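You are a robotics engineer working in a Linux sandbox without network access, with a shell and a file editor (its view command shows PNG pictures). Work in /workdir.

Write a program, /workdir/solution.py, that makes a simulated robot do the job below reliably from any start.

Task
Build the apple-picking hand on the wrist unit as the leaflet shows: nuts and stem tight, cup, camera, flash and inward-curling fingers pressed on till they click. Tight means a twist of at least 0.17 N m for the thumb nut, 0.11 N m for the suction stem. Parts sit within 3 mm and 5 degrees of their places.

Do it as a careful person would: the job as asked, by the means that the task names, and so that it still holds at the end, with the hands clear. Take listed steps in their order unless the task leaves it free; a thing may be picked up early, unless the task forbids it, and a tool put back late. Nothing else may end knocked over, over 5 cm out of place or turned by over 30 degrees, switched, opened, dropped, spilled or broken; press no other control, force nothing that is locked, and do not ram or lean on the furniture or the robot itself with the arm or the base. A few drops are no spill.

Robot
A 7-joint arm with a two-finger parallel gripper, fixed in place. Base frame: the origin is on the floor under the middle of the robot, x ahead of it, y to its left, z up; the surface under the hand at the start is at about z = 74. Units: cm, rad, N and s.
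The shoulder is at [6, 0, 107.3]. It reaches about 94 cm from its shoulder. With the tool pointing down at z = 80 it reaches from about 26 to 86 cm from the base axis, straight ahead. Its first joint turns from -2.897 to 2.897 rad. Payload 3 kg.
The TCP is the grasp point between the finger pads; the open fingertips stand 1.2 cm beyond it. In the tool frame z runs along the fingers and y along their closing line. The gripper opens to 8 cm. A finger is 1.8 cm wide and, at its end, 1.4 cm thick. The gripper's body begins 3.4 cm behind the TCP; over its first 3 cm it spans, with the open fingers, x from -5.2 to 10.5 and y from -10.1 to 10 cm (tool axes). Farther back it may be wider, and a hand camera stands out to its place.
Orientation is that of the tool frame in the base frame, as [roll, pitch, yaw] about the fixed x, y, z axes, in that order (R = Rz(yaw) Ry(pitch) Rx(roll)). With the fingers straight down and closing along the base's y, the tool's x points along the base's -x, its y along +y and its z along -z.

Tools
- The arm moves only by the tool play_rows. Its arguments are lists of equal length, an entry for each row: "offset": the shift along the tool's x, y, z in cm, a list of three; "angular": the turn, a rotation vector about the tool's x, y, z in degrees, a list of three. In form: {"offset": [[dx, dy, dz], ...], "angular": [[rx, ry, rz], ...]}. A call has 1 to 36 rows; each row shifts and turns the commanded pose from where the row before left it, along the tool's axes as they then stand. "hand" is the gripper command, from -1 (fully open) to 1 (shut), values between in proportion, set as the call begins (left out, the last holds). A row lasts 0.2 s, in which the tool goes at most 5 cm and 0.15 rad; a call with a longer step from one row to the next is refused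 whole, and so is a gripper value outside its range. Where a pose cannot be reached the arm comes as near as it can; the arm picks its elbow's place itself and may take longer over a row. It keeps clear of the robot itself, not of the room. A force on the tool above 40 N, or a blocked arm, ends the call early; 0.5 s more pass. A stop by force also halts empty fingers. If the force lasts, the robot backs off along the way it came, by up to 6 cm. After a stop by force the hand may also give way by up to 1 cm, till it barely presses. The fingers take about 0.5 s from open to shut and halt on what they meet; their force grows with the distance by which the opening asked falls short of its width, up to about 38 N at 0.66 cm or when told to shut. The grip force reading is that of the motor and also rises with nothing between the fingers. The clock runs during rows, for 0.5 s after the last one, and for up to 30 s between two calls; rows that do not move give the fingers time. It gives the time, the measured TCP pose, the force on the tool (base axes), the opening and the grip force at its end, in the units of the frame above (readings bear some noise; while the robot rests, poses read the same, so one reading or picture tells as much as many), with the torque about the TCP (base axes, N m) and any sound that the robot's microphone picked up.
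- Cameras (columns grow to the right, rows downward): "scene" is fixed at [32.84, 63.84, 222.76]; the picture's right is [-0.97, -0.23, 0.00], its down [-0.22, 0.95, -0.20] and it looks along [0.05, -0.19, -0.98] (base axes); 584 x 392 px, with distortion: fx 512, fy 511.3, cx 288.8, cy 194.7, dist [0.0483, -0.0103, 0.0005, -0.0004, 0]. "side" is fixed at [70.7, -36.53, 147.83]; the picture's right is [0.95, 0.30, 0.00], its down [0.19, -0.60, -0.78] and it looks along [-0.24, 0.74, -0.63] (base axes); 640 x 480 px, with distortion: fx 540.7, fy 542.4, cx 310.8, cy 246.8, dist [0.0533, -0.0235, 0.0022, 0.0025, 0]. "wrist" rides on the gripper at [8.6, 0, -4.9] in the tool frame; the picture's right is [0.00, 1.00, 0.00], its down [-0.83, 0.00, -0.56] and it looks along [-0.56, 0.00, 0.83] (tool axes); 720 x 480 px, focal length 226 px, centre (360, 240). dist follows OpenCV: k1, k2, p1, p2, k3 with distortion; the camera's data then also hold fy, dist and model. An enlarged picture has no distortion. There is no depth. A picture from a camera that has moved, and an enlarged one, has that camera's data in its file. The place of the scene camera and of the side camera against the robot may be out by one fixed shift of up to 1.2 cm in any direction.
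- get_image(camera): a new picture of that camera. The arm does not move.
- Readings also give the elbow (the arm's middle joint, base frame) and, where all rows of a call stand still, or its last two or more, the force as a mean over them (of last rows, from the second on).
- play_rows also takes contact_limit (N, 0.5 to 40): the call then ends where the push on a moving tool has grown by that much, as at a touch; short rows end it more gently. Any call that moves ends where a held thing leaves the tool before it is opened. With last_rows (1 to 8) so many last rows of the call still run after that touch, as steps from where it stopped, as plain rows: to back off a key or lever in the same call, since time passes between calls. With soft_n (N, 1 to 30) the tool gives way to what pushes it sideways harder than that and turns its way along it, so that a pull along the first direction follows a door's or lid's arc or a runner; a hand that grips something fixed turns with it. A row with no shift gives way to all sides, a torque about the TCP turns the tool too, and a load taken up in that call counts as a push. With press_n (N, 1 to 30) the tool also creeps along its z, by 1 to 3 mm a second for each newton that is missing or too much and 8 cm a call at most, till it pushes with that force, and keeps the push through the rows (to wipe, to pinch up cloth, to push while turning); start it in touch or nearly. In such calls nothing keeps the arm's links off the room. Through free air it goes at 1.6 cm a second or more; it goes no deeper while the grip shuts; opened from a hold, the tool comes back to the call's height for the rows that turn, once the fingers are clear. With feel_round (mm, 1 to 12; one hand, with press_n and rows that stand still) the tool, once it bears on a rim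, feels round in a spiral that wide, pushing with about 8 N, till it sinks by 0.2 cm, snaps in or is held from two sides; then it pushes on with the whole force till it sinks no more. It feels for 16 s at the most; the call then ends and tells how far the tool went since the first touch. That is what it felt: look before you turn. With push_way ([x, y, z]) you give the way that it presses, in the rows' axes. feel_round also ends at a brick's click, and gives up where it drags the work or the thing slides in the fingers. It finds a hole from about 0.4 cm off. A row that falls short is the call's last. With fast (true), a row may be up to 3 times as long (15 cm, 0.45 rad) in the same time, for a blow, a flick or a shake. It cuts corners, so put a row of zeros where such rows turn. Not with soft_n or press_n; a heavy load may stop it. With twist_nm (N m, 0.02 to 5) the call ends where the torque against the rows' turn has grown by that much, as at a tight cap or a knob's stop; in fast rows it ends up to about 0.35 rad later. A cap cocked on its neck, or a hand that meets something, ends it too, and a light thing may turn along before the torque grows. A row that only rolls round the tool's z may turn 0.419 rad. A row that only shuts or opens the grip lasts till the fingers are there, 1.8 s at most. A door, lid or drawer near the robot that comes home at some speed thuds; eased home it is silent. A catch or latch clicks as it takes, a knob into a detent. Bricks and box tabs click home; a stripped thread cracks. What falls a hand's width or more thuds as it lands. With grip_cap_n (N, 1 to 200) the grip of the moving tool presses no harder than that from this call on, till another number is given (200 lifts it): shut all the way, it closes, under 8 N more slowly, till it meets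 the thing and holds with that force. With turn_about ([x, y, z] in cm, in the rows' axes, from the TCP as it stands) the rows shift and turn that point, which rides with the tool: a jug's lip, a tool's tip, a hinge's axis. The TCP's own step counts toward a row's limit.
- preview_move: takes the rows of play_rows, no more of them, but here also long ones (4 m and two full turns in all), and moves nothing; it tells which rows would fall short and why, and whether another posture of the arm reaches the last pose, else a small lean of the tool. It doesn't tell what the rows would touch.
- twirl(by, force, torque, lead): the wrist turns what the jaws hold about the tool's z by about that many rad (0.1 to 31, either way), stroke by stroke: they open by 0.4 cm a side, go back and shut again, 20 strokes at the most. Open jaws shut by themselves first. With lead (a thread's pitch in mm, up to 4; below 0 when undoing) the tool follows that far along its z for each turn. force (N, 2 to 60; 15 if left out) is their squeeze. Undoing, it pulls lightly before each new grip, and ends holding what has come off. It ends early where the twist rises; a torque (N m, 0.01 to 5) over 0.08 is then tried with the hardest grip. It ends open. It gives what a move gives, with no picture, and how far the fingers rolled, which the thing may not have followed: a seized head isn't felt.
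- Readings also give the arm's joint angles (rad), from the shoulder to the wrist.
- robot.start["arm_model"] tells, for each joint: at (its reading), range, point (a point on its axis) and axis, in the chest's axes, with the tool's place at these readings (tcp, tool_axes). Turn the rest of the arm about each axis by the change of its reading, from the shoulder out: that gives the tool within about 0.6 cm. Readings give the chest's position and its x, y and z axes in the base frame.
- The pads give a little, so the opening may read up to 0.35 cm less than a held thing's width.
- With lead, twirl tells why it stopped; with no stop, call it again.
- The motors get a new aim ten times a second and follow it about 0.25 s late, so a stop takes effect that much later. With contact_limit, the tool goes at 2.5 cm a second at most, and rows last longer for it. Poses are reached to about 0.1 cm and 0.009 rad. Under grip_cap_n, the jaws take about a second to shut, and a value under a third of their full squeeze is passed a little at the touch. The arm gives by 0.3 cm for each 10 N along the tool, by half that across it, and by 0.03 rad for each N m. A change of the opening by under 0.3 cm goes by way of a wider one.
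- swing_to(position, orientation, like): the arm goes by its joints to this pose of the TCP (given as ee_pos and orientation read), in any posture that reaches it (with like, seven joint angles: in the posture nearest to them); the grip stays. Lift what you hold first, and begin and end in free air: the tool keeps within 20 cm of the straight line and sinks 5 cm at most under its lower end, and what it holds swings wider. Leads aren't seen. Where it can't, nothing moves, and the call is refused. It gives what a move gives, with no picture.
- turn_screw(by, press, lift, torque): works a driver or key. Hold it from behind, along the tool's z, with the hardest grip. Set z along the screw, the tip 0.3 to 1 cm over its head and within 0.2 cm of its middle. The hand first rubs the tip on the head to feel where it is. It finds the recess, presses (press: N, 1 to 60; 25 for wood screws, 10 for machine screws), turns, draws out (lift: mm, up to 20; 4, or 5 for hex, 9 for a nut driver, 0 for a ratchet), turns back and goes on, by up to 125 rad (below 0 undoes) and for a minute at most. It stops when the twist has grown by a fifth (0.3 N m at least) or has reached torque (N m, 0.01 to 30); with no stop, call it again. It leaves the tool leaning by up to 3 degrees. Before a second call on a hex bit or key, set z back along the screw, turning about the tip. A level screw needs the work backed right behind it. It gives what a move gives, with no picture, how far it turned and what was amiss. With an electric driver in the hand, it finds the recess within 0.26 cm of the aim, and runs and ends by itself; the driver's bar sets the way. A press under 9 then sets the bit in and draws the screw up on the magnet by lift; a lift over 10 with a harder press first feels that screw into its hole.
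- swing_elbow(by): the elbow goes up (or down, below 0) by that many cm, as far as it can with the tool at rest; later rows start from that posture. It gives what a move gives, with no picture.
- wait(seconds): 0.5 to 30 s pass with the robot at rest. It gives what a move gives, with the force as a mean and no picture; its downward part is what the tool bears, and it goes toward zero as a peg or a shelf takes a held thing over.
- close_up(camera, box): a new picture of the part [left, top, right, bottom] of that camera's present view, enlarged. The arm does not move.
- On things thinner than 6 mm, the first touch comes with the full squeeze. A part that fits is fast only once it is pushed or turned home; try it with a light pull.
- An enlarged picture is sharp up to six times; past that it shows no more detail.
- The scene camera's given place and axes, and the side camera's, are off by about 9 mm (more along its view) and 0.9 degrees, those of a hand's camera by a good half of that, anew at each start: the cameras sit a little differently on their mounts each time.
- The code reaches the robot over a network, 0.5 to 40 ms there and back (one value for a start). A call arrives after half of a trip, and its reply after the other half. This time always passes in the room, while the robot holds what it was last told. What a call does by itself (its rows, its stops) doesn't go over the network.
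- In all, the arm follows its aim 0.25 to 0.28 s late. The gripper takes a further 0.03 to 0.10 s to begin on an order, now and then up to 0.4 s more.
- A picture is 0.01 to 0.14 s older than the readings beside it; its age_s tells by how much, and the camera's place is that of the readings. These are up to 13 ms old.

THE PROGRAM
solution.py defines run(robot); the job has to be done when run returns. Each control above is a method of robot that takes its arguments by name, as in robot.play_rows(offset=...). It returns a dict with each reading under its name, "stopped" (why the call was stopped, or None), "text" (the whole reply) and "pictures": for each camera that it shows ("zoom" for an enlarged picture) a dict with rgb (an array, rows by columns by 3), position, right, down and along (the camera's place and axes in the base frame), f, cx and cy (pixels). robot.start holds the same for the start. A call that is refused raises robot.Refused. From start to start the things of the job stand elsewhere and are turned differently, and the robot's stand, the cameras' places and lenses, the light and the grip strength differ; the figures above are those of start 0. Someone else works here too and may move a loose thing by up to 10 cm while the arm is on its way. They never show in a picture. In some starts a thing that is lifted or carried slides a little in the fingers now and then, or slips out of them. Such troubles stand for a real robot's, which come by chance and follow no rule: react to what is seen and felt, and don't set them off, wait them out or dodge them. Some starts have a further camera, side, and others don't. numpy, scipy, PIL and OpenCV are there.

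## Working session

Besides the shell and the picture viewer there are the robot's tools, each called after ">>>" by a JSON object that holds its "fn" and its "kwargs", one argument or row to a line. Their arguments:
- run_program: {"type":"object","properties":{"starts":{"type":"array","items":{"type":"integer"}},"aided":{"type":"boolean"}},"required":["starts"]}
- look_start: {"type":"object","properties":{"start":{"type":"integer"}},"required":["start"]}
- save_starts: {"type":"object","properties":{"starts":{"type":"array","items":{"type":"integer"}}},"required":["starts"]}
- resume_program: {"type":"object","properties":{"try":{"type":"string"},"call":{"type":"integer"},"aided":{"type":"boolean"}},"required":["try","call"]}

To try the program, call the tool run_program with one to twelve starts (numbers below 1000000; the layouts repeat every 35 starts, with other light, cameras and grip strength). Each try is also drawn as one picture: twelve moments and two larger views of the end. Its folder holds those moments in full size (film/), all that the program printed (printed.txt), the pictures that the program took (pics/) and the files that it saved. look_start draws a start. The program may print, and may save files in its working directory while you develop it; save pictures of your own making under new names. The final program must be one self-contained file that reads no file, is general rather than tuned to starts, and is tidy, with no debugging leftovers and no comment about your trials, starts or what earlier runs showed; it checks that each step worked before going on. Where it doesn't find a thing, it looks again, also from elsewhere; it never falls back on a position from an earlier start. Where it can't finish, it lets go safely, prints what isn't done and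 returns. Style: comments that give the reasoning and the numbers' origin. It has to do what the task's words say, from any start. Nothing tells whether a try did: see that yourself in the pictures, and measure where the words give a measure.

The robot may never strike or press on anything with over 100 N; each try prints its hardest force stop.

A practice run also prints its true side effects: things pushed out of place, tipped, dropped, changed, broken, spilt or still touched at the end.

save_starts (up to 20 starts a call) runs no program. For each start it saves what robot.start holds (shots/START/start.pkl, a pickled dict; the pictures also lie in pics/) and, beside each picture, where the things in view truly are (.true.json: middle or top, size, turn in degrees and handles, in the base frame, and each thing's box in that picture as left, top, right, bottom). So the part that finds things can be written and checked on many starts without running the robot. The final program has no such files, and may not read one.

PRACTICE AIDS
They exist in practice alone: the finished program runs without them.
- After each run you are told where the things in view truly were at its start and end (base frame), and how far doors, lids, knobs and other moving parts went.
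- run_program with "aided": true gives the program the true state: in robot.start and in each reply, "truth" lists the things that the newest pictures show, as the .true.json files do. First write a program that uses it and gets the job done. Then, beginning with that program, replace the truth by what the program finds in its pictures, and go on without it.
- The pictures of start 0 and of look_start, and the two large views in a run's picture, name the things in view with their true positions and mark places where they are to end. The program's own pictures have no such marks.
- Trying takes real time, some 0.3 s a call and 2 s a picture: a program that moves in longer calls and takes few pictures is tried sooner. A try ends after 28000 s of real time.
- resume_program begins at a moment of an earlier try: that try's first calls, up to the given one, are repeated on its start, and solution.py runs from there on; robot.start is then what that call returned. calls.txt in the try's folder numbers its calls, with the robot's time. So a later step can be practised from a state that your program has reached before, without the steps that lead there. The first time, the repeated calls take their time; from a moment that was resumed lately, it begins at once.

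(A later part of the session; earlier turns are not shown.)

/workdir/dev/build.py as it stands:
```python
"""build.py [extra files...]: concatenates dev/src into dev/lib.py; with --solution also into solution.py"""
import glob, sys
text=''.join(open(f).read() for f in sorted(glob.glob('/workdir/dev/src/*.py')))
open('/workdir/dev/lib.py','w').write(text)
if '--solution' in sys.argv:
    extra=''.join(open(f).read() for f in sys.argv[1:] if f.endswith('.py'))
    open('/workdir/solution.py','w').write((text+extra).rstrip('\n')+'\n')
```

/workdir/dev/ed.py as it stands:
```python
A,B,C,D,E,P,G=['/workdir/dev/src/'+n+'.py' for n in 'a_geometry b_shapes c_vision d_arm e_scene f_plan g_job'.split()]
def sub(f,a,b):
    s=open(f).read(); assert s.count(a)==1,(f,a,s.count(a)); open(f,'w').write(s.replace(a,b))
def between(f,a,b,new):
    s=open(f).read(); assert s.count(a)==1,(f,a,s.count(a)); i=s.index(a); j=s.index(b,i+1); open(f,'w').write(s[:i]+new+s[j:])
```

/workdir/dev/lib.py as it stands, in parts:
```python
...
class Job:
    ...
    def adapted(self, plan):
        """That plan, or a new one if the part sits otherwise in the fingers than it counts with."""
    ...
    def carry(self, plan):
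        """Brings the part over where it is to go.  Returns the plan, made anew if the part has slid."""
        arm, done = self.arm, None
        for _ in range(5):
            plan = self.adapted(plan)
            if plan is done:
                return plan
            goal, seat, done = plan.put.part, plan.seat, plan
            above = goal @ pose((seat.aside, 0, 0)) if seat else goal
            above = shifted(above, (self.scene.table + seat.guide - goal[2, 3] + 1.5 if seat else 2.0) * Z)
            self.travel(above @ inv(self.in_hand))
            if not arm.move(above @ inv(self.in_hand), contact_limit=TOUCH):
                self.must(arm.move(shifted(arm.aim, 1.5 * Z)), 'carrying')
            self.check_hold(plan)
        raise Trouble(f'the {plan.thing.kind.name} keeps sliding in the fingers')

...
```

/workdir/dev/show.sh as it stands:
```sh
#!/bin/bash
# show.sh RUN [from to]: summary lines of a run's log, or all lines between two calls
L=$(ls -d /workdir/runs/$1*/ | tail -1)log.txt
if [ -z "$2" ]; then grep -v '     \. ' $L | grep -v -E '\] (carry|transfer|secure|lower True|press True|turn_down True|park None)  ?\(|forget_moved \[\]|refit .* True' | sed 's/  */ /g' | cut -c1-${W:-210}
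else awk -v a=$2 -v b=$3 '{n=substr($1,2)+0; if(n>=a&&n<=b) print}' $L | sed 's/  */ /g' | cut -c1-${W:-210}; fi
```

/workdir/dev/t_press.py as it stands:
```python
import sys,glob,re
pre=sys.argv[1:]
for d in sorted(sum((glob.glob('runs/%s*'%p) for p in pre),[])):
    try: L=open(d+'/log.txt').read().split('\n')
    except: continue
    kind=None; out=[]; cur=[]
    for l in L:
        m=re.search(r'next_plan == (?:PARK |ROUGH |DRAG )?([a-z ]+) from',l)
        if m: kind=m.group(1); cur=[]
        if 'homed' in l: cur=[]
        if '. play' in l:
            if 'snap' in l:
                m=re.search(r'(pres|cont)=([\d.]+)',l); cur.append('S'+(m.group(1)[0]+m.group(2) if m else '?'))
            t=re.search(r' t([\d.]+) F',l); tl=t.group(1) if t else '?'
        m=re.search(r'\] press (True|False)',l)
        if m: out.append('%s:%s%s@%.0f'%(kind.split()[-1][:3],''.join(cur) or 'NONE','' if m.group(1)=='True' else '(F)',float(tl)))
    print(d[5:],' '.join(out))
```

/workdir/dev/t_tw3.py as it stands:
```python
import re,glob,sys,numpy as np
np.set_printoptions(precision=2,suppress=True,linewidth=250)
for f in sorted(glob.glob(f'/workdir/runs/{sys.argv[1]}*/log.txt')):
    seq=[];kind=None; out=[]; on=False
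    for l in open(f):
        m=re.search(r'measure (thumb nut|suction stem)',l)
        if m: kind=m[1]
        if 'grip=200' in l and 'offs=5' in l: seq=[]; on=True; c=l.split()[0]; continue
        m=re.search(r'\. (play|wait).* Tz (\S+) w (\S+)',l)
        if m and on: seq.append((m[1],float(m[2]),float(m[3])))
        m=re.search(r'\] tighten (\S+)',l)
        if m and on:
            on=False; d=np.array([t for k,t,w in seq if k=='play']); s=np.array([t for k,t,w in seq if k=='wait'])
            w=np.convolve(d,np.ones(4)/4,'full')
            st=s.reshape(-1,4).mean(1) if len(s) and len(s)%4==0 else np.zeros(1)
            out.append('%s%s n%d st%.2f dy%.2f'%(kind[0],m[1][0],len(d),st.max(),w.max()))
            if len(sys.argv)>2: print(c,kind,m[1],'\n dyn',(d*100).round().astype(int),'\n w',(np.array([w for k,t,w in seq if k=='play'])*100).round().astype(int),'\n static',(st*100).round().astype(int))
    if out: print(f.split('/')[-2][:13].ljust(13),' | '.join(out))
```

>>> {"fn": "run_program", "kwargs": {
  "starts": [70,71,72,74,76,84]
}}

```text
start 70: the program ran to its end; ended at 1028 s after 671 calls; force stops 0; side effects: none; picture: runs/027_start70/film.png
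truly, at the start (base frame, cm): drive gear middle [26.1, 38.5, 74.8], turned 39.0 degrees; knuckle block middle [28.6, 31.1, 75.9], turned 41.0 degrees; knuckle block middle [37.2, 57.7, 75.9], turned -95.0 degrees; knuckle block middle [20.4, 46.1, 75.9], turned -158.0 degrees; three-armed cover middle [27.4, 67.7, 75.1], turned -146.0 degrees; thumb nut middle [32.8, 50.7, 75.2], turned -135.0 degrees; thumb nut middle [85.8, 22.4, 75.2], turned -144.0 degrees; thumb nut middle [44.7, 25.0, 75.2], turned 26.0 degrees; suction stem middle [53.0, 51.3, 75.6], turned -21.0 degrees; suction cup middle [11.1, 70.5, 75.4], turned -45.0 degrees; fruit camera middle [26.6, 48.6, 75.6], turned 4.0 degrees; flash head middle [53.2, 35.5, 75.6], turned 58.0 degrees; curved finger middle [46.9, 30.0, 79.4], turned -153.0 degrees; curved finger middle [73.0, 13.1, 79.4], turned 80.0 degrees; curved finger middle [58.9, 50.1, 79.4], turned -46.0 degrees
truly, at the end (base frame, cm): drive gear middle [44.6, 44.5, 80.6], turned 8.0 degrees; knuckle block middle [41.0, 45.5, 81.7], turned 165.0 degrees; knuckle block middle [47.2, 47.2, 81.7], turned 45.0 degrees; knuckle block middle [45.6, 40.9, 81.7], turned -75.0 degrees; three-armed cover middle [45.7, 44.2, 82.5], turned 76.0 degrees; thumb nut middle [49.2, 43.3, 83.3], turned -64.0 degrees; thumb nut middle [41.2, 41.1, 83.3], turned 15.0 degrees; thumb nut middle [43.3, 49.2, 83.3], turned 68.0 degrees; suction stem middle [44.6, 44.5, 85.3], turned -106.0 degrees; suction cup middle [44.6, 44.5, 87.4], turned -90.0 degrees; fruit camera middle [37.7, 51.4, 80.3], turned 135.0 degrees; flash head middle [51.4, 37.7, 80.2], turned 88.0 degrees; curved finger middle [40.2, 45.7, 87.6], turned 165.0 degrees; curved finger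 middle [45.8, 40.1, 87.6], turned -75.0 degrees; curved finger middle [47.8, 47.7, 87.6], turned 44.0 degrees
three-armed cover: stopped while lifting: stopped in row 1: the held thing left the tool; the commanded pose is now the measured one
three-armed cover: a three-armed cover had to be found again
The hand is built.
robot 1028 s, real 864 s, cpu 47 s, 671 calls, 117 pictures

start 71: the program ran to its end; ended at 952 s after 619 calls; force stops 0; side effects: none; picture: runs/027_start71/film.png
truly, at the start (base frame, cm): drive gear middle [57.9, 35.5, 74.8], turned 52.0 degrees; knuckle block middle [22.2, 43.9, 75.9], turned -46.0 degrees; knuckle block middle [6.9, 57.1, 75.9], turned -146.0 degrees; knuckle block middle [31.6, 26.4, 75.9], turned 167.0 degrees; three-armed cover middle [31.4, 70.8, 75.1], turned -17.0 degrees; thumb nut middle [54.8, 42.0, 75.2], turned 37.0 degrees; thumb nut middle [53.1, 23.5, 75.2], turned 47.0 degrees; thumb nut middle [60.8, -0.8, 75.2], turned 62.0 degrees; suction stem middle [24.8, 59.0, 75.6], turned 109.0 degrees; suction cup middle [10.8, 42.0, 75.4], turned -90.0 degrees; fruit camera middle [75.8, 5.4, 75.6], turned -1.0 degrees; flash head middle [62.5, 21.4, 75.6], turned 9.0 degrees; curved finger middle [67.1, 38.0, 79.4], turned 153.0 degrees; curved finger middle [43.3, 20.5, 79.4], turned 27.0 degrees; curved finger middle [53.5, 18.0, 79.4], turned 61.0 degrees; peg board middle [70.0, 24.0, 75.1], turned -45.0 degrees
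truly, at the end (base frame, cm): drive gear middle [44.5, 37.5, 80.6], turned 97.0 degrees; knuckle block middle [40.9, 38.5, 81.7], turned 165.0 degrees; knuckle block middle [45.5, 33.7, 81.7], turned -75.0 degrees; knuckle block middle [47.1, 40.0, 81.7], turned 45.0 degrees; three-armed cover middle [45.8, 37.1, 82.5], turned 75.0 degrees; thumb nut middle [49.2, 36.2, 83.3], turned -98.0 degrees; thumb nut middle [43.3, 42.1, 83.3], turned 13.0 degrees; thumb nut middle [41.2, 34.1, 83.3], turned 73.0 degrees; suction stem middle [44.6, 37.5, 85.3], turned 73.0 degrees; suction cup middle [44.6, 37.5, 87.4], turned -135.0 degrees; fruit camera middle [37.7, 44.3, 80.3], turned -45.0 degrees; flash head middle [51.4, 30.6, 80.2], turned 54.0 degrees; curved finger middle [45.7, 33.0, 87.6], turned -75.0 degrees; curved finger middle [47.6, 40.6, 87.6], turned 45.0 degrees; curved finger middle [40.1, 38.7, 87.6], turned 166.0 degrees
knuckle block: a knuckle block had to be found again
The hand is built.
robot 952 s, real 807 s, cpu 38 s, 619 calls, 105 pictures

start 72: the program ran to its end; ended at 1065 s after 700 calls; force stops 0; side effects: none; picture: runs/027_start72/film.png
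truly, at the start (base frame, cm): drive gear middle [46.5, 19.7, 74.8], turned 116.0 degrees; knuckle block middle [34.1, 47.5, 75.9], turned -14.0 degrees; knuckle block middle [38.6, 54.5, 75.9], turned -93.0 degrees; knuckle block middle [41.8, 75.8, 75.9], turned -90.0 degrees; three-armed cover middle [26.3, 71.9, 75.1], turned -131.0 degrees; thumb nut middle [66.6, 4.3, 75.2], turned 41.0 degrees; thumb nut middle [73.2, 37.6, 75.2], turned -124.0 degrees; thumb nut middle [82.9, 30.8, 75.2], turned 108.0 degrees; suction stem middle [59.1, 50.0, 75.6], turned -81.0 degrees; suction cup middle [17.1, 53.7, 75.4], turned -13.0 degrees; fruit camera middle [67.1, 43.3, 75.6], turned -96.0 degrees; flash head middle [60.7, 29.5, 75.6], turned 35.0 degrees; curved finger middle [61.3, 45.7, 75.0], turned 116.0 degrees; curved finger middle [71.5, 10.8, 79.4], turned 63.0 degrees; curved finger middle [46.0, 30.6, 79.4], turned -35.0 degrees
truly, at the end (base frame, cm): drive gear middle [48.1, 41.0, 80.6], turned 119.0 degrees; knuckle block middle [50.8, 43.7, 81.7], turned 45.0 degrees; knuckle block middle [44.4, 42.1, 81.7], turned 165.0 degrees; knuckle block middle [49.1, 37.5, 81.7], turned -75.0 degrees; three-armed cover middle [47.8, 42.3, 82.5], turned -165.0 degrees; thumb nut middle [44.7, 37.6, 83.3], turned 54.0 degrees; thumb nut middle [52.7, 39.8, 83.3], turned -114.0 degrees; thumb nut middle [46.8, 45.6, 83.3], turned 148.0 degrees; suction stem middle [48.1, 41.0, 85.3], turned -81.0 degrees; suction cup middle [48.1, 41.0, 87.4], turned -43.0 degrees; fruit camera middle [41.2, 47.9, 80.3], turned 134.0 degrees; flash head middle [54.9, 34.2, 80.2], turned 80.0 degrees; curved finger middle [51.4, 44.3, 87.6], turned 44.0 degrees; curved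 finger middle [49.3, 36.7, 87.6], turned -74.0 degrees; curved finger middle [43.6, 42.3, 87.6], turned 165.0 degrees
The hand is built.
robot 1066 s, real 893 s, cpu 56 s, 700 calls, 115 pictures

start 74: the program ran to its end; ended at 1134 s after 760 calls; force stops 0; side effects: none; picture: runs/027_start74/film.png
truly, at the start (base frame, cm): drive gear middle [80.1, 5.8, 74.8], turned 86.0 degrees; knuckle block middle [51.4, 24.5, 75.9], turned -146.0 degrees; knuckle block middle [68.3, 15.3, 75.9], turned -36.0 degrees; knuckle block middle [78.6, 31.6, 75.9], turned -96.0 degrees; three-armed cover middle [79.5, -14.4, 75.1], turned -86.0 degrees; thumb nut middle [60.5, -30.0, 75.2], turned -169.0 degrees; thumb nut middle [74.5, -47.3, 75.2], turned 123.0 degrees; thumb nut middle [55.4, -20.4, 75.2], turned 156.0 degrees; suction stem middle [55.4, 19.4, 75.6], turned 38.0 degrees; suction cup middle [52.0, 8.7, 75.4], turned 100.0 degrees; fruit camera middle [55.8, 0.0, 75.6], turned -85.0 degrees; flash head middle [67.0, -25.9, 75.6], turned -107.0 degrees; curved finger middle [51.5, -6.7, 79.4], turned 121.0 degrees; curved finger middle [80.8, -43.8, 79.4], turned 83.0 degrees; curved finger middle [83.5, -23.1, 79.4], turned 70.0 degrees
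truly, at the end (base frame, cm): drive gear middle [68.0, -5.0, 80.6], turned 42.0 degrees; knuckle block middle [66.2, -1.8, 81.7], turned 120.0 degrees; knuckle block middle [71.7, -5.0, 81.7], turned 0.0 degrees; knuckle block middle [66.1, -8.3, 81.7], turned -120.0 degrees; three-armed cover middle [68.6, -4.0, 82.5], turned 149.0 degrees; thumb nut middle [70.4, -0.8, 83.3], turned -170.0 degrees; thumb nut middle [63.2, -5.0, 83.3], turned 178.0 degrees; thumb nut middle [70.4, -9.2, 83.3], turned -177.0 degrees; suction stem middle [68.0, -5.0, 85.3], turned 7.0 degrees; suction cup middle [68.0, -5.0, 87.4], turned 84.0 degrees; fruit camera middle [68.0, 4.7, 80.3], turned -90.0 degrees; flash head middle [68.0, -14.7, 80.2], turned -61.0 degrees; curved finger middle [65.8, -1.1, 87.6], turned 120.0 degrees; curved finger middle [65.7, -9.0, 87.6], turned -120.0 degrees; curved finger middle [72.5, -5.0, 87.6], turned 0.0 degrees
thumb nut: stopped while travelling: stopped in row 7: the held thing left the tool; the commanded pose is now the measured one
curved finger: the curved finger keeps sliding in the fingers
The hand is built.
robot 1134 s, real 952 s, cpu 47 s, 760 calls, 127 pictures

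start 76: the program ran to its end; ended at 1094 s after 720 calls; force stops 0; side effects: none; picture: runs/027_start76/film.png
truly, at the start (base frame, cm): drive gear middle [27.6, 43.1, 74.8], turned -87.0 degrees; knuckle block middle [54.6, 50.6, 75.9], turned -114.0 degrees; knuckle block middle [25.2, 53.6, 75.9], turned -5.0 degrees; knuckle block middle [42.7, 58.4, 75.9], turned -19.0 degrees; three-armed cover middle [34.1, 67.1, 75.1], turned 178.0 degrees; thumb nut middle [54.5, 41.0, 75.2], turned -153.0 degrees; thumb nut middle [55.9, 34.1, 75.2], turned 87.0 degrees; thumb nut middle [27.3, 28.0, 75.2], turned 78.0 degrees; suction stem middle [24.9, 70.8, 75.6], turned -44.0 degrees; suction cup middle [31.1, 48.9, 75.4], turned 75.0 degrees; fruit camera middle [38.6, 3.2, 75.6], turned 164.0 degrees; flash head middle [47.0, 28.7, 75.6], turned 53.0 degrees; curved finger middle [54.8, 29.5, 79.4], turned -92.0 degrees; curved finger middle [46.5, 16.8, 75.0], turned -95.0 degrees; curved finger middle [44.7, 22.0, 79.4], turned -37.0 degrees
truly, at the end (base frame, cm): drive gear middle [43.0, 45.0, 80.6], turned -57.0 degrees; knuckle block middle [46.9, 45.0, 81.7], turned 0.0 degrees; knuckle block middle [41.1, 41.6, 81.7], turned -120.0 degrees; knuckle block middle [41.2, 48.2, 81.7], turned 119.0 degrees; three-armed cover middle [43.6, 46.1, 82.5], turned 150.0 degrees; thumb nut middle [45.4, 40.8, 83.3], turned 114.0 degrees; thumb nut middle [45.4, 49.2, 83.3], turned 129.0 degrees; thumb nut middle [38.2, 45.0, 83.3], turned 122.0 degrees; suction stem middle [43.0, 45.0, 85.3], turned -74.0 degrees; suction cup middle [43.0, 45.0, 87.4], turned 45.0 degrees; fruit camera middle [43.0, 54.7, 80.3], turned -90.0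 degrees; flash head middle [43.0, 35.3, 80.2], turned 113.0 degrees; curved finger middle [47.7, 45.0, 87.6], turned 1.0 degrees; curved finger middle [40.7, 40.9, 87.6], turned -120.0 degrees; curved finger middle [40.8, 48.9, 87.6], turned 119.0 degrees
The hand is built.
robot 1094 s, real 918 s, cpu 58 s, 720 calls, 122 pictures

start 84: the program ran to its end; ended at 1009 s after 661 calls; force stops 0; side effects: none; picture: runs/027_start84/film.png
truly, at the start (base frame, cm): drive gear middle [53.3, 48.3, 74.8], turned 70.0 degrees; knuckle block middle [19.4, 64.7, 75.9], turned -74.0 degrees; knuckle block middle [8.0, 54.5, 75.9], turned 109.0 degrees; knuckle block middle [17.4, 47.2, 75.9], turned -68.0 degrees; three-armed cover middle [33.3, 55.0, 75.1], turned -106.0 degrees; thumb nut middle [44.3, 15.9, 75.2], turned 177.0 degrees; thumb nut middle [63.1, 3.9, 75.2], turned 137.0 degrees; thumb nut middle [31.8, 32.9, 75.2], turned -157.0 degrees; suction stem middle [34.6, 26.9, 75.6], turned -106.0 degrees; suction cup middle [25.4, 69.3, 75.4], turned 134.0 degrees; fruit camera middle [56.5, 21.1, 75.6], turned -101.0 degrees; flash head middle [50.4, 9.8, 75.6], turned 100.0 degrees; curved finger middle [62.3, 40.2, 79.4], turned 35.0 degrees; curved finger middle [61.9, 24.2, 79.4], turned 1.0 degrees; curved finger middle [61.1, 11.4, 79.4], turned 172.0 degrees
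truly, at the end (base frame, cm): drive gear middle [44.6, 37.5, 80.6], turned 55.0 degrees; knuckle block middle [40.9, 38.5, 81.7], turned 165.0 degrees; knuckle block middle [45.5, 33.9, 81.7], turned -75.0 degrees; knuckle block middle [47.3, 40.2, 81.7], turned 45.0 degrees; three-armed cover middle [44.3, 38.6, 82.5], turned -165.0 degrees; thumb nut middle [43.3, 42.1, 83.3], turned 163.0 degrees; thumb nut middle [41.2, 34.1, 83.3], turned 135.0 degrees; thumb nut middle [49.2, 36.2, 83.3], turned -129.0 degrees; suction stem middle [44.6, 37.5, 85.3], turned -104.0 degrees; suction cup middle [44.6, 37.5, 87.4], turned 103.0 degrees; fruit camera middle [37.7, 44.3, 80.3], turned 135.0 degrees; flash head middle [51.4, 30.6, 80.2], turned 146.0 degrees; curved finger middle [40.2, 38.7, 87.6], turned 165.0 degrees; curved finger middle [47.9, 40.7, 87.6], turned 45.0 degrees; curved finger middle [45.8, 33.1, 87.6], turned -74.0 degrees
thumb nut: a thumb nut had to be found again
The hand is built.
robot 1008 s, real 856 s, cpu 42 s, 661 calls, 110 pictures
```

```bash
cd /workdir; python3 dev/t_press.py 027; grep -c " pop" runs/027*/log.txt | tr '\n' ' '; python3 dev/t_tw3.py 027; ls pics | head -60 | tr '\n' ' '; grep -B32 "keeps sliding" runs/027_start74/log.txt | grep -v "  \. " | cut -c1-200 | head -40
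```

```text
027_start70 cup:Sc4@0 cam:Sc8@0 hea:Sp12@30 fin:Sc4@0 fin:Sc4@0 fin:Sc4@15
027_start71 cup:Sc4@0 cam:Sp12@0 hea:Sp12@0 fin:Sc4@0 fin:Sc4@0 fin:Sc4@0
027_start72 cup:Sc14@0 cam:Sc4@0 hea:Sc4@0 fin:Sc4@0 fin:Sc4@0 fin:Sc4@15
027_start74 cup:Sc4@0 cam:Sp12@30 hea:Sc4@0 fin:Sc4@0 fin:Sc4@0 fin:Sc4@0
027_start76 cup:Sc4@0 cam:Sc8@30 hea:Sc4@0 fin:Sp12@0 fin:Sc4@0 fin:Sc4@0
027_start84 cup:Sc8@0 cam:Sp12@0 hea:Sp12@0 fin:Sc4@0 fin:Sc4@0 fin:Sc4@0
runs/027_start70/log.txt:0 runs/027_start71/log.txt:0 runs/027_start72/log.txt:0 runs/027_start74/log.txt:0 runs/027_start76/log.txt:0 runs/027_start84/log.txt:0 027_start70   tT n10 st0.14 dy0.33 | tT n10 st0.13 dy0.27 | tT n11 st0.14 dy0.30 | sT n10 st0.17 dy0.15
027_start71   tT n9 st0.16 dy0.28 | tT n18 st0.12 dy0.24 | tT n14 st0.11 dy0.33 | sT n3 st0.16 dy0.09
027_start72   tT n13 st0.15 dy0.32 | tT n13 st0.09 dy0.23 | tT n11 st0.06 dy0.34 | sT n6 st0.24 dy0.19
027_start74   tT n10 st0.09 dy0.28 | tT n18 st0.18 dy0.26 | tT n10 st0.06 dy0.30 | sT n4 st0.21 dy0.17
027_start76   tT n12 st0.05 dy0.32 | tT n10 st0.15 dy0.29 | tT n11 st0.17 dy0.30 | sT n5 st0.19 dy0.17
027_start84   tT n15 st0.21 dy0.32 | tT n9 st0.13 dy0.30 | tT n9 st0.10 dy0.33 | sT n8 st0.17 dy0.15
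c0.png c2.png c3.png c6.png leaflet.png m1.png m2.png m3.png s0.png s2.png s3.png s6.png [591 894/788] forget_moved [] 0.77/1.0 (0s)
[593 895/790] refit curved finger True [-0.01  0.03  0.  ] 0.0 0.82/1.0
[596 899/791] homed True [ 0.08 -0.03  0.01]
[599 902/794] take vs plan [-0.04 -0.04  0.  ] [-0.  -0.   0.5] bias [-0.    0.   -0.12] [ 0. -0. -0.] 0.80/1.0 0.77/1.0 (0s)
[604 910/800] hold curved finger foot [3.23 0.   0.96] turn [-0.   18.89  0.  ] 0.30/0.9 0.31/0.9 0.23/0.9 0.18/1.0 0.08/1.0 0.14/1.0 0.10/1.0 0.08/1.0 0.21/1.0 0.09/1.0 0.25/1.0 0.11/1.0
[607 915/804] hold curved finger foot [0.84 0.   0.28] turn [-0.    2.43  0.  ] 0.67/0.8 0.62/0.8 0.80/0.8
[611 920/808] hold curved finger foot [-0.03  0.    0.1 ] turn [-0.   1.3  0. ] 0.33/0.9 0.55/0.7 0.35/0.9 0.28/1.0 0.29/1.0 0.33/1.0 0.29/1.0 0.35/1.0 0.31/1.0 0.32/1.0 0.26/1.0 0.37/1.0
[615 926/812] hold curved finger foot [ 0.5   0.   -0.24] turn [-0.    1.02  0.  ] 0.82/0.9 0.71/0.9
[619 930/816] hold curved finger foot [0. 0. 0.] turn [0. 0. 0.] 0.70/0.9
[619 930/816] carry TROUBLE the curved finger keeps sliding in the fingers
[619 930/816] transfer TROUBLE the curved finger keeps sliding in the fingers
```

View /workdir/pics/leaflet.png

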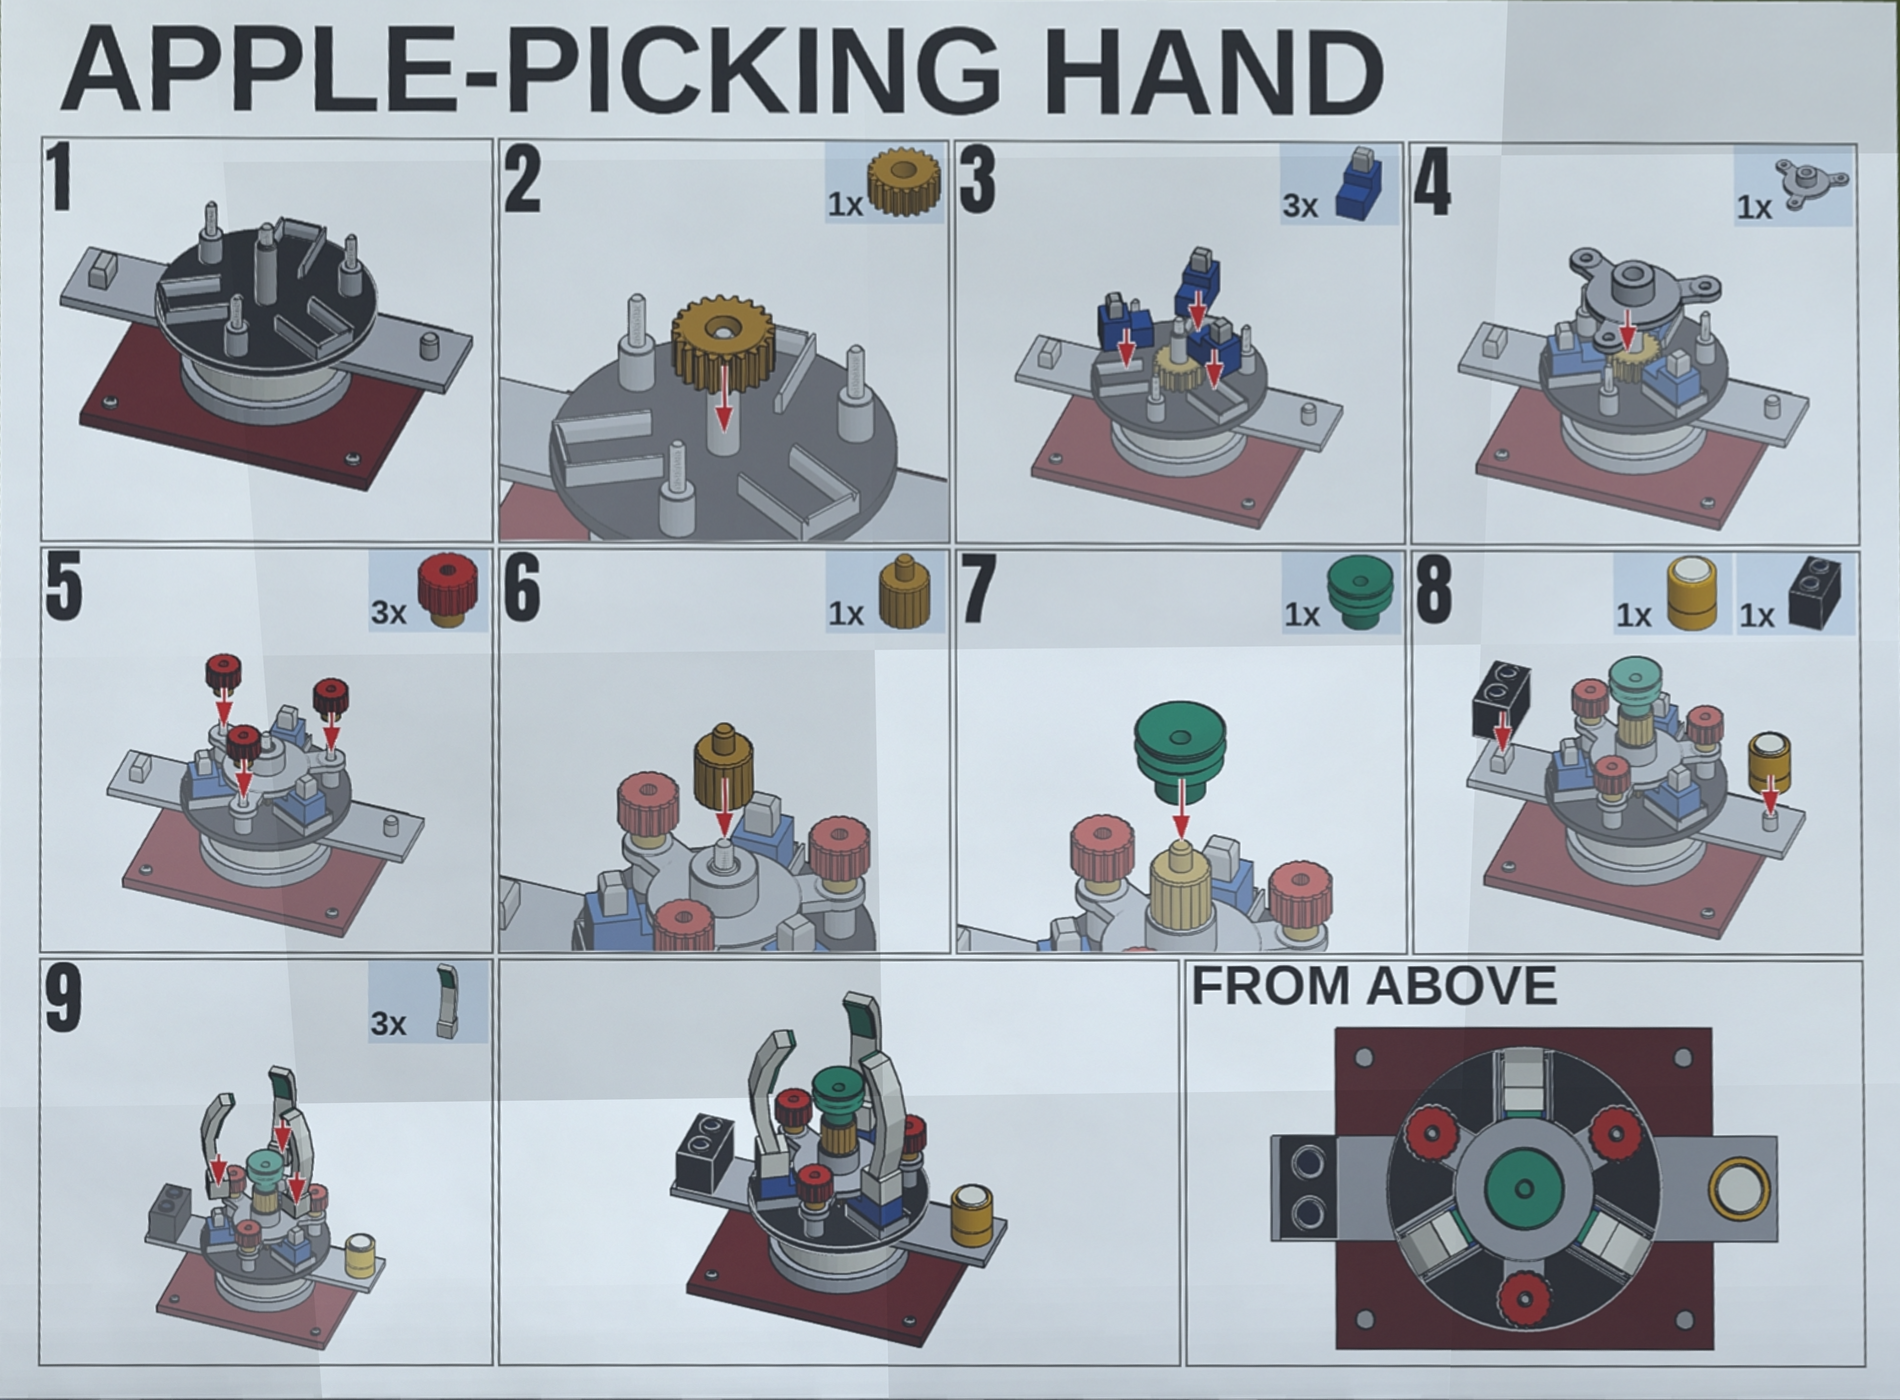

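```bash
cd /workdir; W=190 dev/show.sh 027_start74 599 645 | grep -v "0\.[0-9][0-9]/[01]\.[0-9] 0\.[0-9][0-9]/[01]\.[0-9] 0\.[0-9][0-9]/[01]\.[0-9] 0\.[0-9][0-9]/[01]\.[0-9] 0\.[0-9][0-9]/[01]\.[0-9] XXX"; cat dev/t_tw3.py
```

```text
[599 900/794] . play offs=1 cont=5 -> [ 1.55 -16.67 13.47] y31.5 t0.2 F [-0.3 0.3 -0.7] Tz 0.03 w 1.67 q7 -2.21 q3 0.32 
[599 902/794] take vs plan [-0.04 -0.04 0. ] [-0. -0. 0.5] bias [-0. 0. -0.12] [ 0. -0. -0.] 0.80/1.0 0.77/1.0 (0s)
[600 902/795] . play offs=4 -> [ 1.51 -16.53 21.96] y31.5 t0.3 F [ 1.2 -0.2 -0.1] Tz -0.01 w 1.67 q7 -2.29 q3 0.33 
[601 904/797] . play offs=17 -> [ 0.02 4.58 25.74] y-89.3 t0.1 F [ 0.6 -0.5 -0.8] Tz -0.01 w 1.67 q7 -0.02 q3 0.22 
[602 908/798] . play offs=2 cont=5 -> [ 0.03 4.59 25.71] y-89.2 t0.2 F [-0.8 0.3 -0.3] Tz 0.02 w 1.67 q7 -0.02 q3 0.22 STOP stopped in row 1: contact 
[603 909/798] . play offs=1 -> [-0.06 4.6 27.11] y-89.7 t0.2 F [ 1.1 0.8 -0.6] Tz 0.00 w 1.67 q7 -0.02 q3 0.22 
[604 910/800] hold curved finger foot [3.23 0. 0.96] turn [-0. 18.89 0. ] 0.30/0.9 0.31/0.9 0.23/0.9 0.18/1.0 0.08/1.0 0.14/1.0 0.10/1.0 0.08/1.0 0.21/1.0 0.09/1.0 0.25/1.0 0.11/1.0
[605 910/801] . play offs=4 -> [-0.12 4.38 27.19] y-89.6 t19.0 F [-0.4 -0.4 -0.4] Tz 0.06 w 1.67 q7 -0.04 q3 0.23 
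[606 912/803] . play offs=2 cont=5 -> [-0.12 4.39 21.94] y-89.5 t18.9 F [ 0.9 0.2 -0.5] Tz 0.01 w 1.67 q7 -0.02 q3 0.21 
[607 915/804] hold curved finger foot [0.84 0. 0.28] turn [-0. 2.43 0. ] 0.67/0.8 0.62/0.8 0.80/0.8
[608 915/804] . play offs=3 -> [-0.25 4.19 27.8 ] y-89.6 t18.9 F [0.4 0.4 0.2] Tz 0.01 w 1.67 q7 -0.04 q3 0.23 
[609 916/805] . play offs=2 -> [-0.27 4.44 27.75] y-89.6 t21.2 F [-0.2 1.2 -0.3] Tz 0.01 w 1.67 q7 -0.05 q3 0.23 
[610 917/806] . play offs=2 cont=5 -> [-0.31 4.5 22.66] y-89.6 t21.2 F [-0.8 0.2 0.1] Tz 0.01 w 1.67 q7 -0.03 q3 0.21 
[611 920/808] hold curved finger foot [-0.03 0. 0.1 ] turn [-0. 1.3 0. ] 0.33/0.9 0.55/0.7 0.35/0.9 0.28/1.0 0.29/1.0 0.33/1.0 0.29/1.0 0.35/1.0 0.31/1.0 0.32/1.0 0.26/1.0 0.37/1.0
[612 920/810] . play offs=3 -> [-0.39 4.48 27.8 ] y-89.6 t21.2 F [0.5 0. 0.5] Tz -0.03 w 1.66 q7 -0.05 q3 0.22 
[613 922/810] . play offs=2 -> [ 0. 4.25 27.79] y-89.7 t22.6 F [ 0.7 -0.2 0.6] Tz -0.04 w 1.67 q7 -0.07 q3 0.23 
[614 923/812] . play offs=2 cont=5 -> [-0.07 4.43 22.58] y-89.7 t22.6 F [-0.6 0.7 -1. ] Tz 0.00 w 1.67 q7 -0.04 q3 0.20 
[615 926/812] hold curved finger foot [ 0.5 0. -0.24] turn [-0. 1.02 0. ] 0.82/0.9 0.71/0.9
[616 926/813] . play offs=3 -> [ 0.12 4.42 27.91] y-89.6 t22.5 F [ 0.3 0.3 -0.4] Tz 0.02 w 1.67 q7 -0.07 q3 0.22 
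[617 927/814] . play offs=2 -> [-0.12 4.6 27.79] y-89.5 t23.5 F [-0.1 0.5 0.5] Tz 0.01 w 1.67 q7 -0.06 q3 0.22 
[618 928/815] . play offs=2 cont=5 -> [-0.15 4.55 22.43] y-89.5 t23.5 F [ 0.2 1.1 -0.3] Tz -0.03 w 1.67 q7 -0.04 q3 0.19 
[619 930/816] hold curved finger foot [0. 0. 0.] turn [0. 0. 0.] 0.70/0.9
[619 930/816] carry TROUBLE the curved finger keeps sliding in the fingers
[619 930/816] transfer TROUBLE the curved finger keeps sliding in the fingers
[620 930/817] . play offs=3 -> [-0.2 4.56 27.69] y-89.6 t23.5 F [-0.2 0.4 -0.5] Tz -0.01 w 1.67 q7 -0.06 q3 0.21 
[621 932/819] . play offs=13 -> [-31.23 -5.09 23.82] y0.3 t23.6 F [ 0.5 0.2 -0.8] Tz 0.01 w 1.67 q7 -1.36 q3 0.78 
[622 935/822] . play offs=36 cont=3 -> [-30.99 -4.92 13.24] y0.3 t23.6 F [ 0.9 -0.1 -1. ] Tz 0.01 w 1.67 q7 -1.37 q3 0.68 
[623 943/824] . play offs=36 cont=3 -> [-30.97 -4.91 11.73] y0.3 t23.6 F [ 0.5 0. -0.2] Tz -0.02 w 1.67 q7 -1.37 q3 0.66 STOP stopped in row 7: contact 
[624 945/825] . play offs=1 -> [-30.97 -4.91 11.73] y0.3 t23.6 F [ 0.3 -0.7 0.5] Tz 0.00 w 1.67 q7 -1.37 q3 0.66 
[625 945/825] . play offs=4 hand=0.08 -> [-30.97 -4.91 11.73] y0.3 t23.6 F [ 0.12 -0.03 0.32] Tz 0.02 w 3.65 q7 -1.37 q3 0.66 
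[626 947/825] . play offs=1 -> [-30.99 -4.96 14.21] y0.2 t23.6 F [0. 0.4 0.3] Tz 0.01 w 3.65 q7 -1.36 q3 0.69 
[627 948/826] . play offs=1 -> [-31.06 -4.97 16.12] y0.2 t23.6 F [-0.8 0. -0.2] Tz 0.03 w 3.65 q7 -1.36 q3 0.71 
[628 948/826] . swin by=40 -> [-31.09 -4.96 16.15] y0.3 t23.6 F [0.1 0.1 0.2] Tz -0.03 w 3.65 q7 -1.45 q3 0.58 
[629 949/827] . swin posi=[63.08, 25.9, 90.16] orie=[-3.14, 0.41, -1.56] like=[0.37, 0.41, 0.0, 2.0, 0.64, 0.67, -1.7] -> [-31.06 -4.93 16.15] y0.7 t23.5 F [-0.9 -0.3 -1.1] Tz 0.01 w 3.65 q7
[630 951/829] . play offs=22 hand=-1.0 -> [-34.25 -6.37 20.43] y-155.4 t20.0 F [ 0.3 0.6 -0.5] Tz 0.03 w 8.00 q7 1.16 q3 -0.39 
[632 956/830] . play offs=13 hand=-1.0 -> [-29.41 -8.3 20.57] y-65.3 t20.0 F [ 0.4 -0.4 -0.3] Tz 0.00 w 8.00 q7 -0.08 q3 -0.28 
[634 959/832] . play offs=13 hand=-1.0 -> [-27.76 -3.53 20.54] y24.6 t20.1 F [0.1 0. 0.6] Tz 0.01 w 8.00 q7 -1.32 q3 -0.17 
[635 962/834] discover least 0.58 finger [-31.1 -4.94 0. ] y-180.0 t0.0 0.76 (1s)
[635 962/834] seek True (1s)
[635 962/834] abandon None (1s)
[635 962/835] next_plan == PARK curved finger from [18.08 15.49 0. ] y159.6 t0.0 grasp [0.89 0.64 5.63] lean 45/45 cost 2.3+5.4+3.1 open 2.6 laden 1 to [ 24.99 -13.01 0. ] y60.0 t0.0 (1s)
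[636 962/837] . play offs=13 hand=0.35 -> [15.82 12.54 15.23] y74.6 t45.3 F [-0.3 0. -0.3] Tz -0.01 w 2.55 q7 -2.20 q3 -0.34 
[637 968/838] forget_moved [] 0.73/1.0 (0s)
[638 968/839] . play offs=2 cont=5 -> [15.71 12.65 8.61] y74.6 t45.3 F [0.2 0.1 0.5] Tz 0.00 w 2.55 q7 -2.12 q3 -0.48 
[639 971/840] refit curved finger True [0.01 0.03 0. ] 0.0 0.81/1.0
[640 971/841] . play offs=1 cont=5 -> [16.32 13.44 7.48] y74.0 t45.1 F [ 0.8 0.8 -0.1] Tz -0.02 w 2.55 q7 -2.13 q3 -0.43 
[641 972/841] . play offs=1 cont=5 -> [16.61 14.49 6.5 ] y74.0 t45.1 F [ 0.2 0.5 -1.2] Tz 0.03 w 2.55 q7 -2.15 q3 -0.39 
[642 973/841] . play offs=1 cont=5 -> [17.04 15.28 5.65] y74.0 t45.2 F [0.4 0.6 0. ] Tz 0.01 w 2.55 q7 -2.17 q3 -0.35 
[642 974/841] homed True [0.04 0.06 0.02]
[643 974/842] . play offs=4 grip=200 hand=1.0 -> [17.04 15.27 5.66] y74.0 t45.2 F [ 0. -0.13 0.22] Tz 0.02 w 0.96 q7 -2.16 q3 -0.35 
[645 976/845] . play offs=1 cont=5 -> [16.94 15.28 9.62] y74.0 t45.1 F [ 0.4 0.7 -0.6] Tz 0.01 w 0.96 q7 -2.20 q3 -0.28 
[645 978/845] take vs plan [-0.04 -0. -0.01] [ 0.94 0.1 -0.94] bias [ 0.02 0. -0.07] [-0. -0.29 -0. ] 0.75/1.0 0.79/1.0 (0s)
import re,glob,sys,numpy as np
np.set_printoptions(precision=2,suppress=True,linewidth=250)
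for f in sorted(glob.glob(f'/workdir/runs/{sys.argv[1]}*/log.txt')):
    seq=[];kind=None; out=[]; on=False
    for l in open(f):
        m=re.search(r'measure (thumb nut|suction stem)',l)
        if m: kind=m[1]
        if 'grip=200' in l and 'offs=5' in l: seq=[]; on=True; c=l.split()[0]; continue
        m=re.search(r'\. (play|wait).* Tz (\S+) w (\S+)',l)
        if m and on: seq.append((m[1],float(m[2]),float(m[3])))
        m=re.search(r'\] tighten (\S+)',l)
        if m and on:
            on=False; d=np.array([t for k,t,w in seq if k=='play']); s=np.array([t for k,t,w in seq if k=='wait'])
            w=np.convolve(d,np.ones(4)/4,'full')
            st=s.reshape(-1,4).mean(1) if len(s) and len(s)%4==0 else np.zeros(1)
            out.append('%s%s n%d st%.2f dy%.2f'%(kind[0],m[1][0],len(d),st.max(),w.max()))
            if len(sys.argv)>2: print(c,kind,m[1],'\n dyn',(d*100).round().astype(int),'\n w',(np.array([w for k,t,w in seq if k=='play'])*100).round().astype(int),'\n static',(st*100).round().astype(int))
    if out: print(f.split('/')[-2][:13].ljust(13),' | '.join(out))
```

```bash
cd /workdir/dev; cat > e2.py <<'E'
from ed import *
sub(G,"""        for _ in range(5):
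            plan = self.adapted(plan)""","""        for _ in range(8):
            plan = self.adapted(plan)""")
E
python3 e2.py; cd ..; python3 dev/build.py --solution dev/x_log.py
```

```text
(no output)
```

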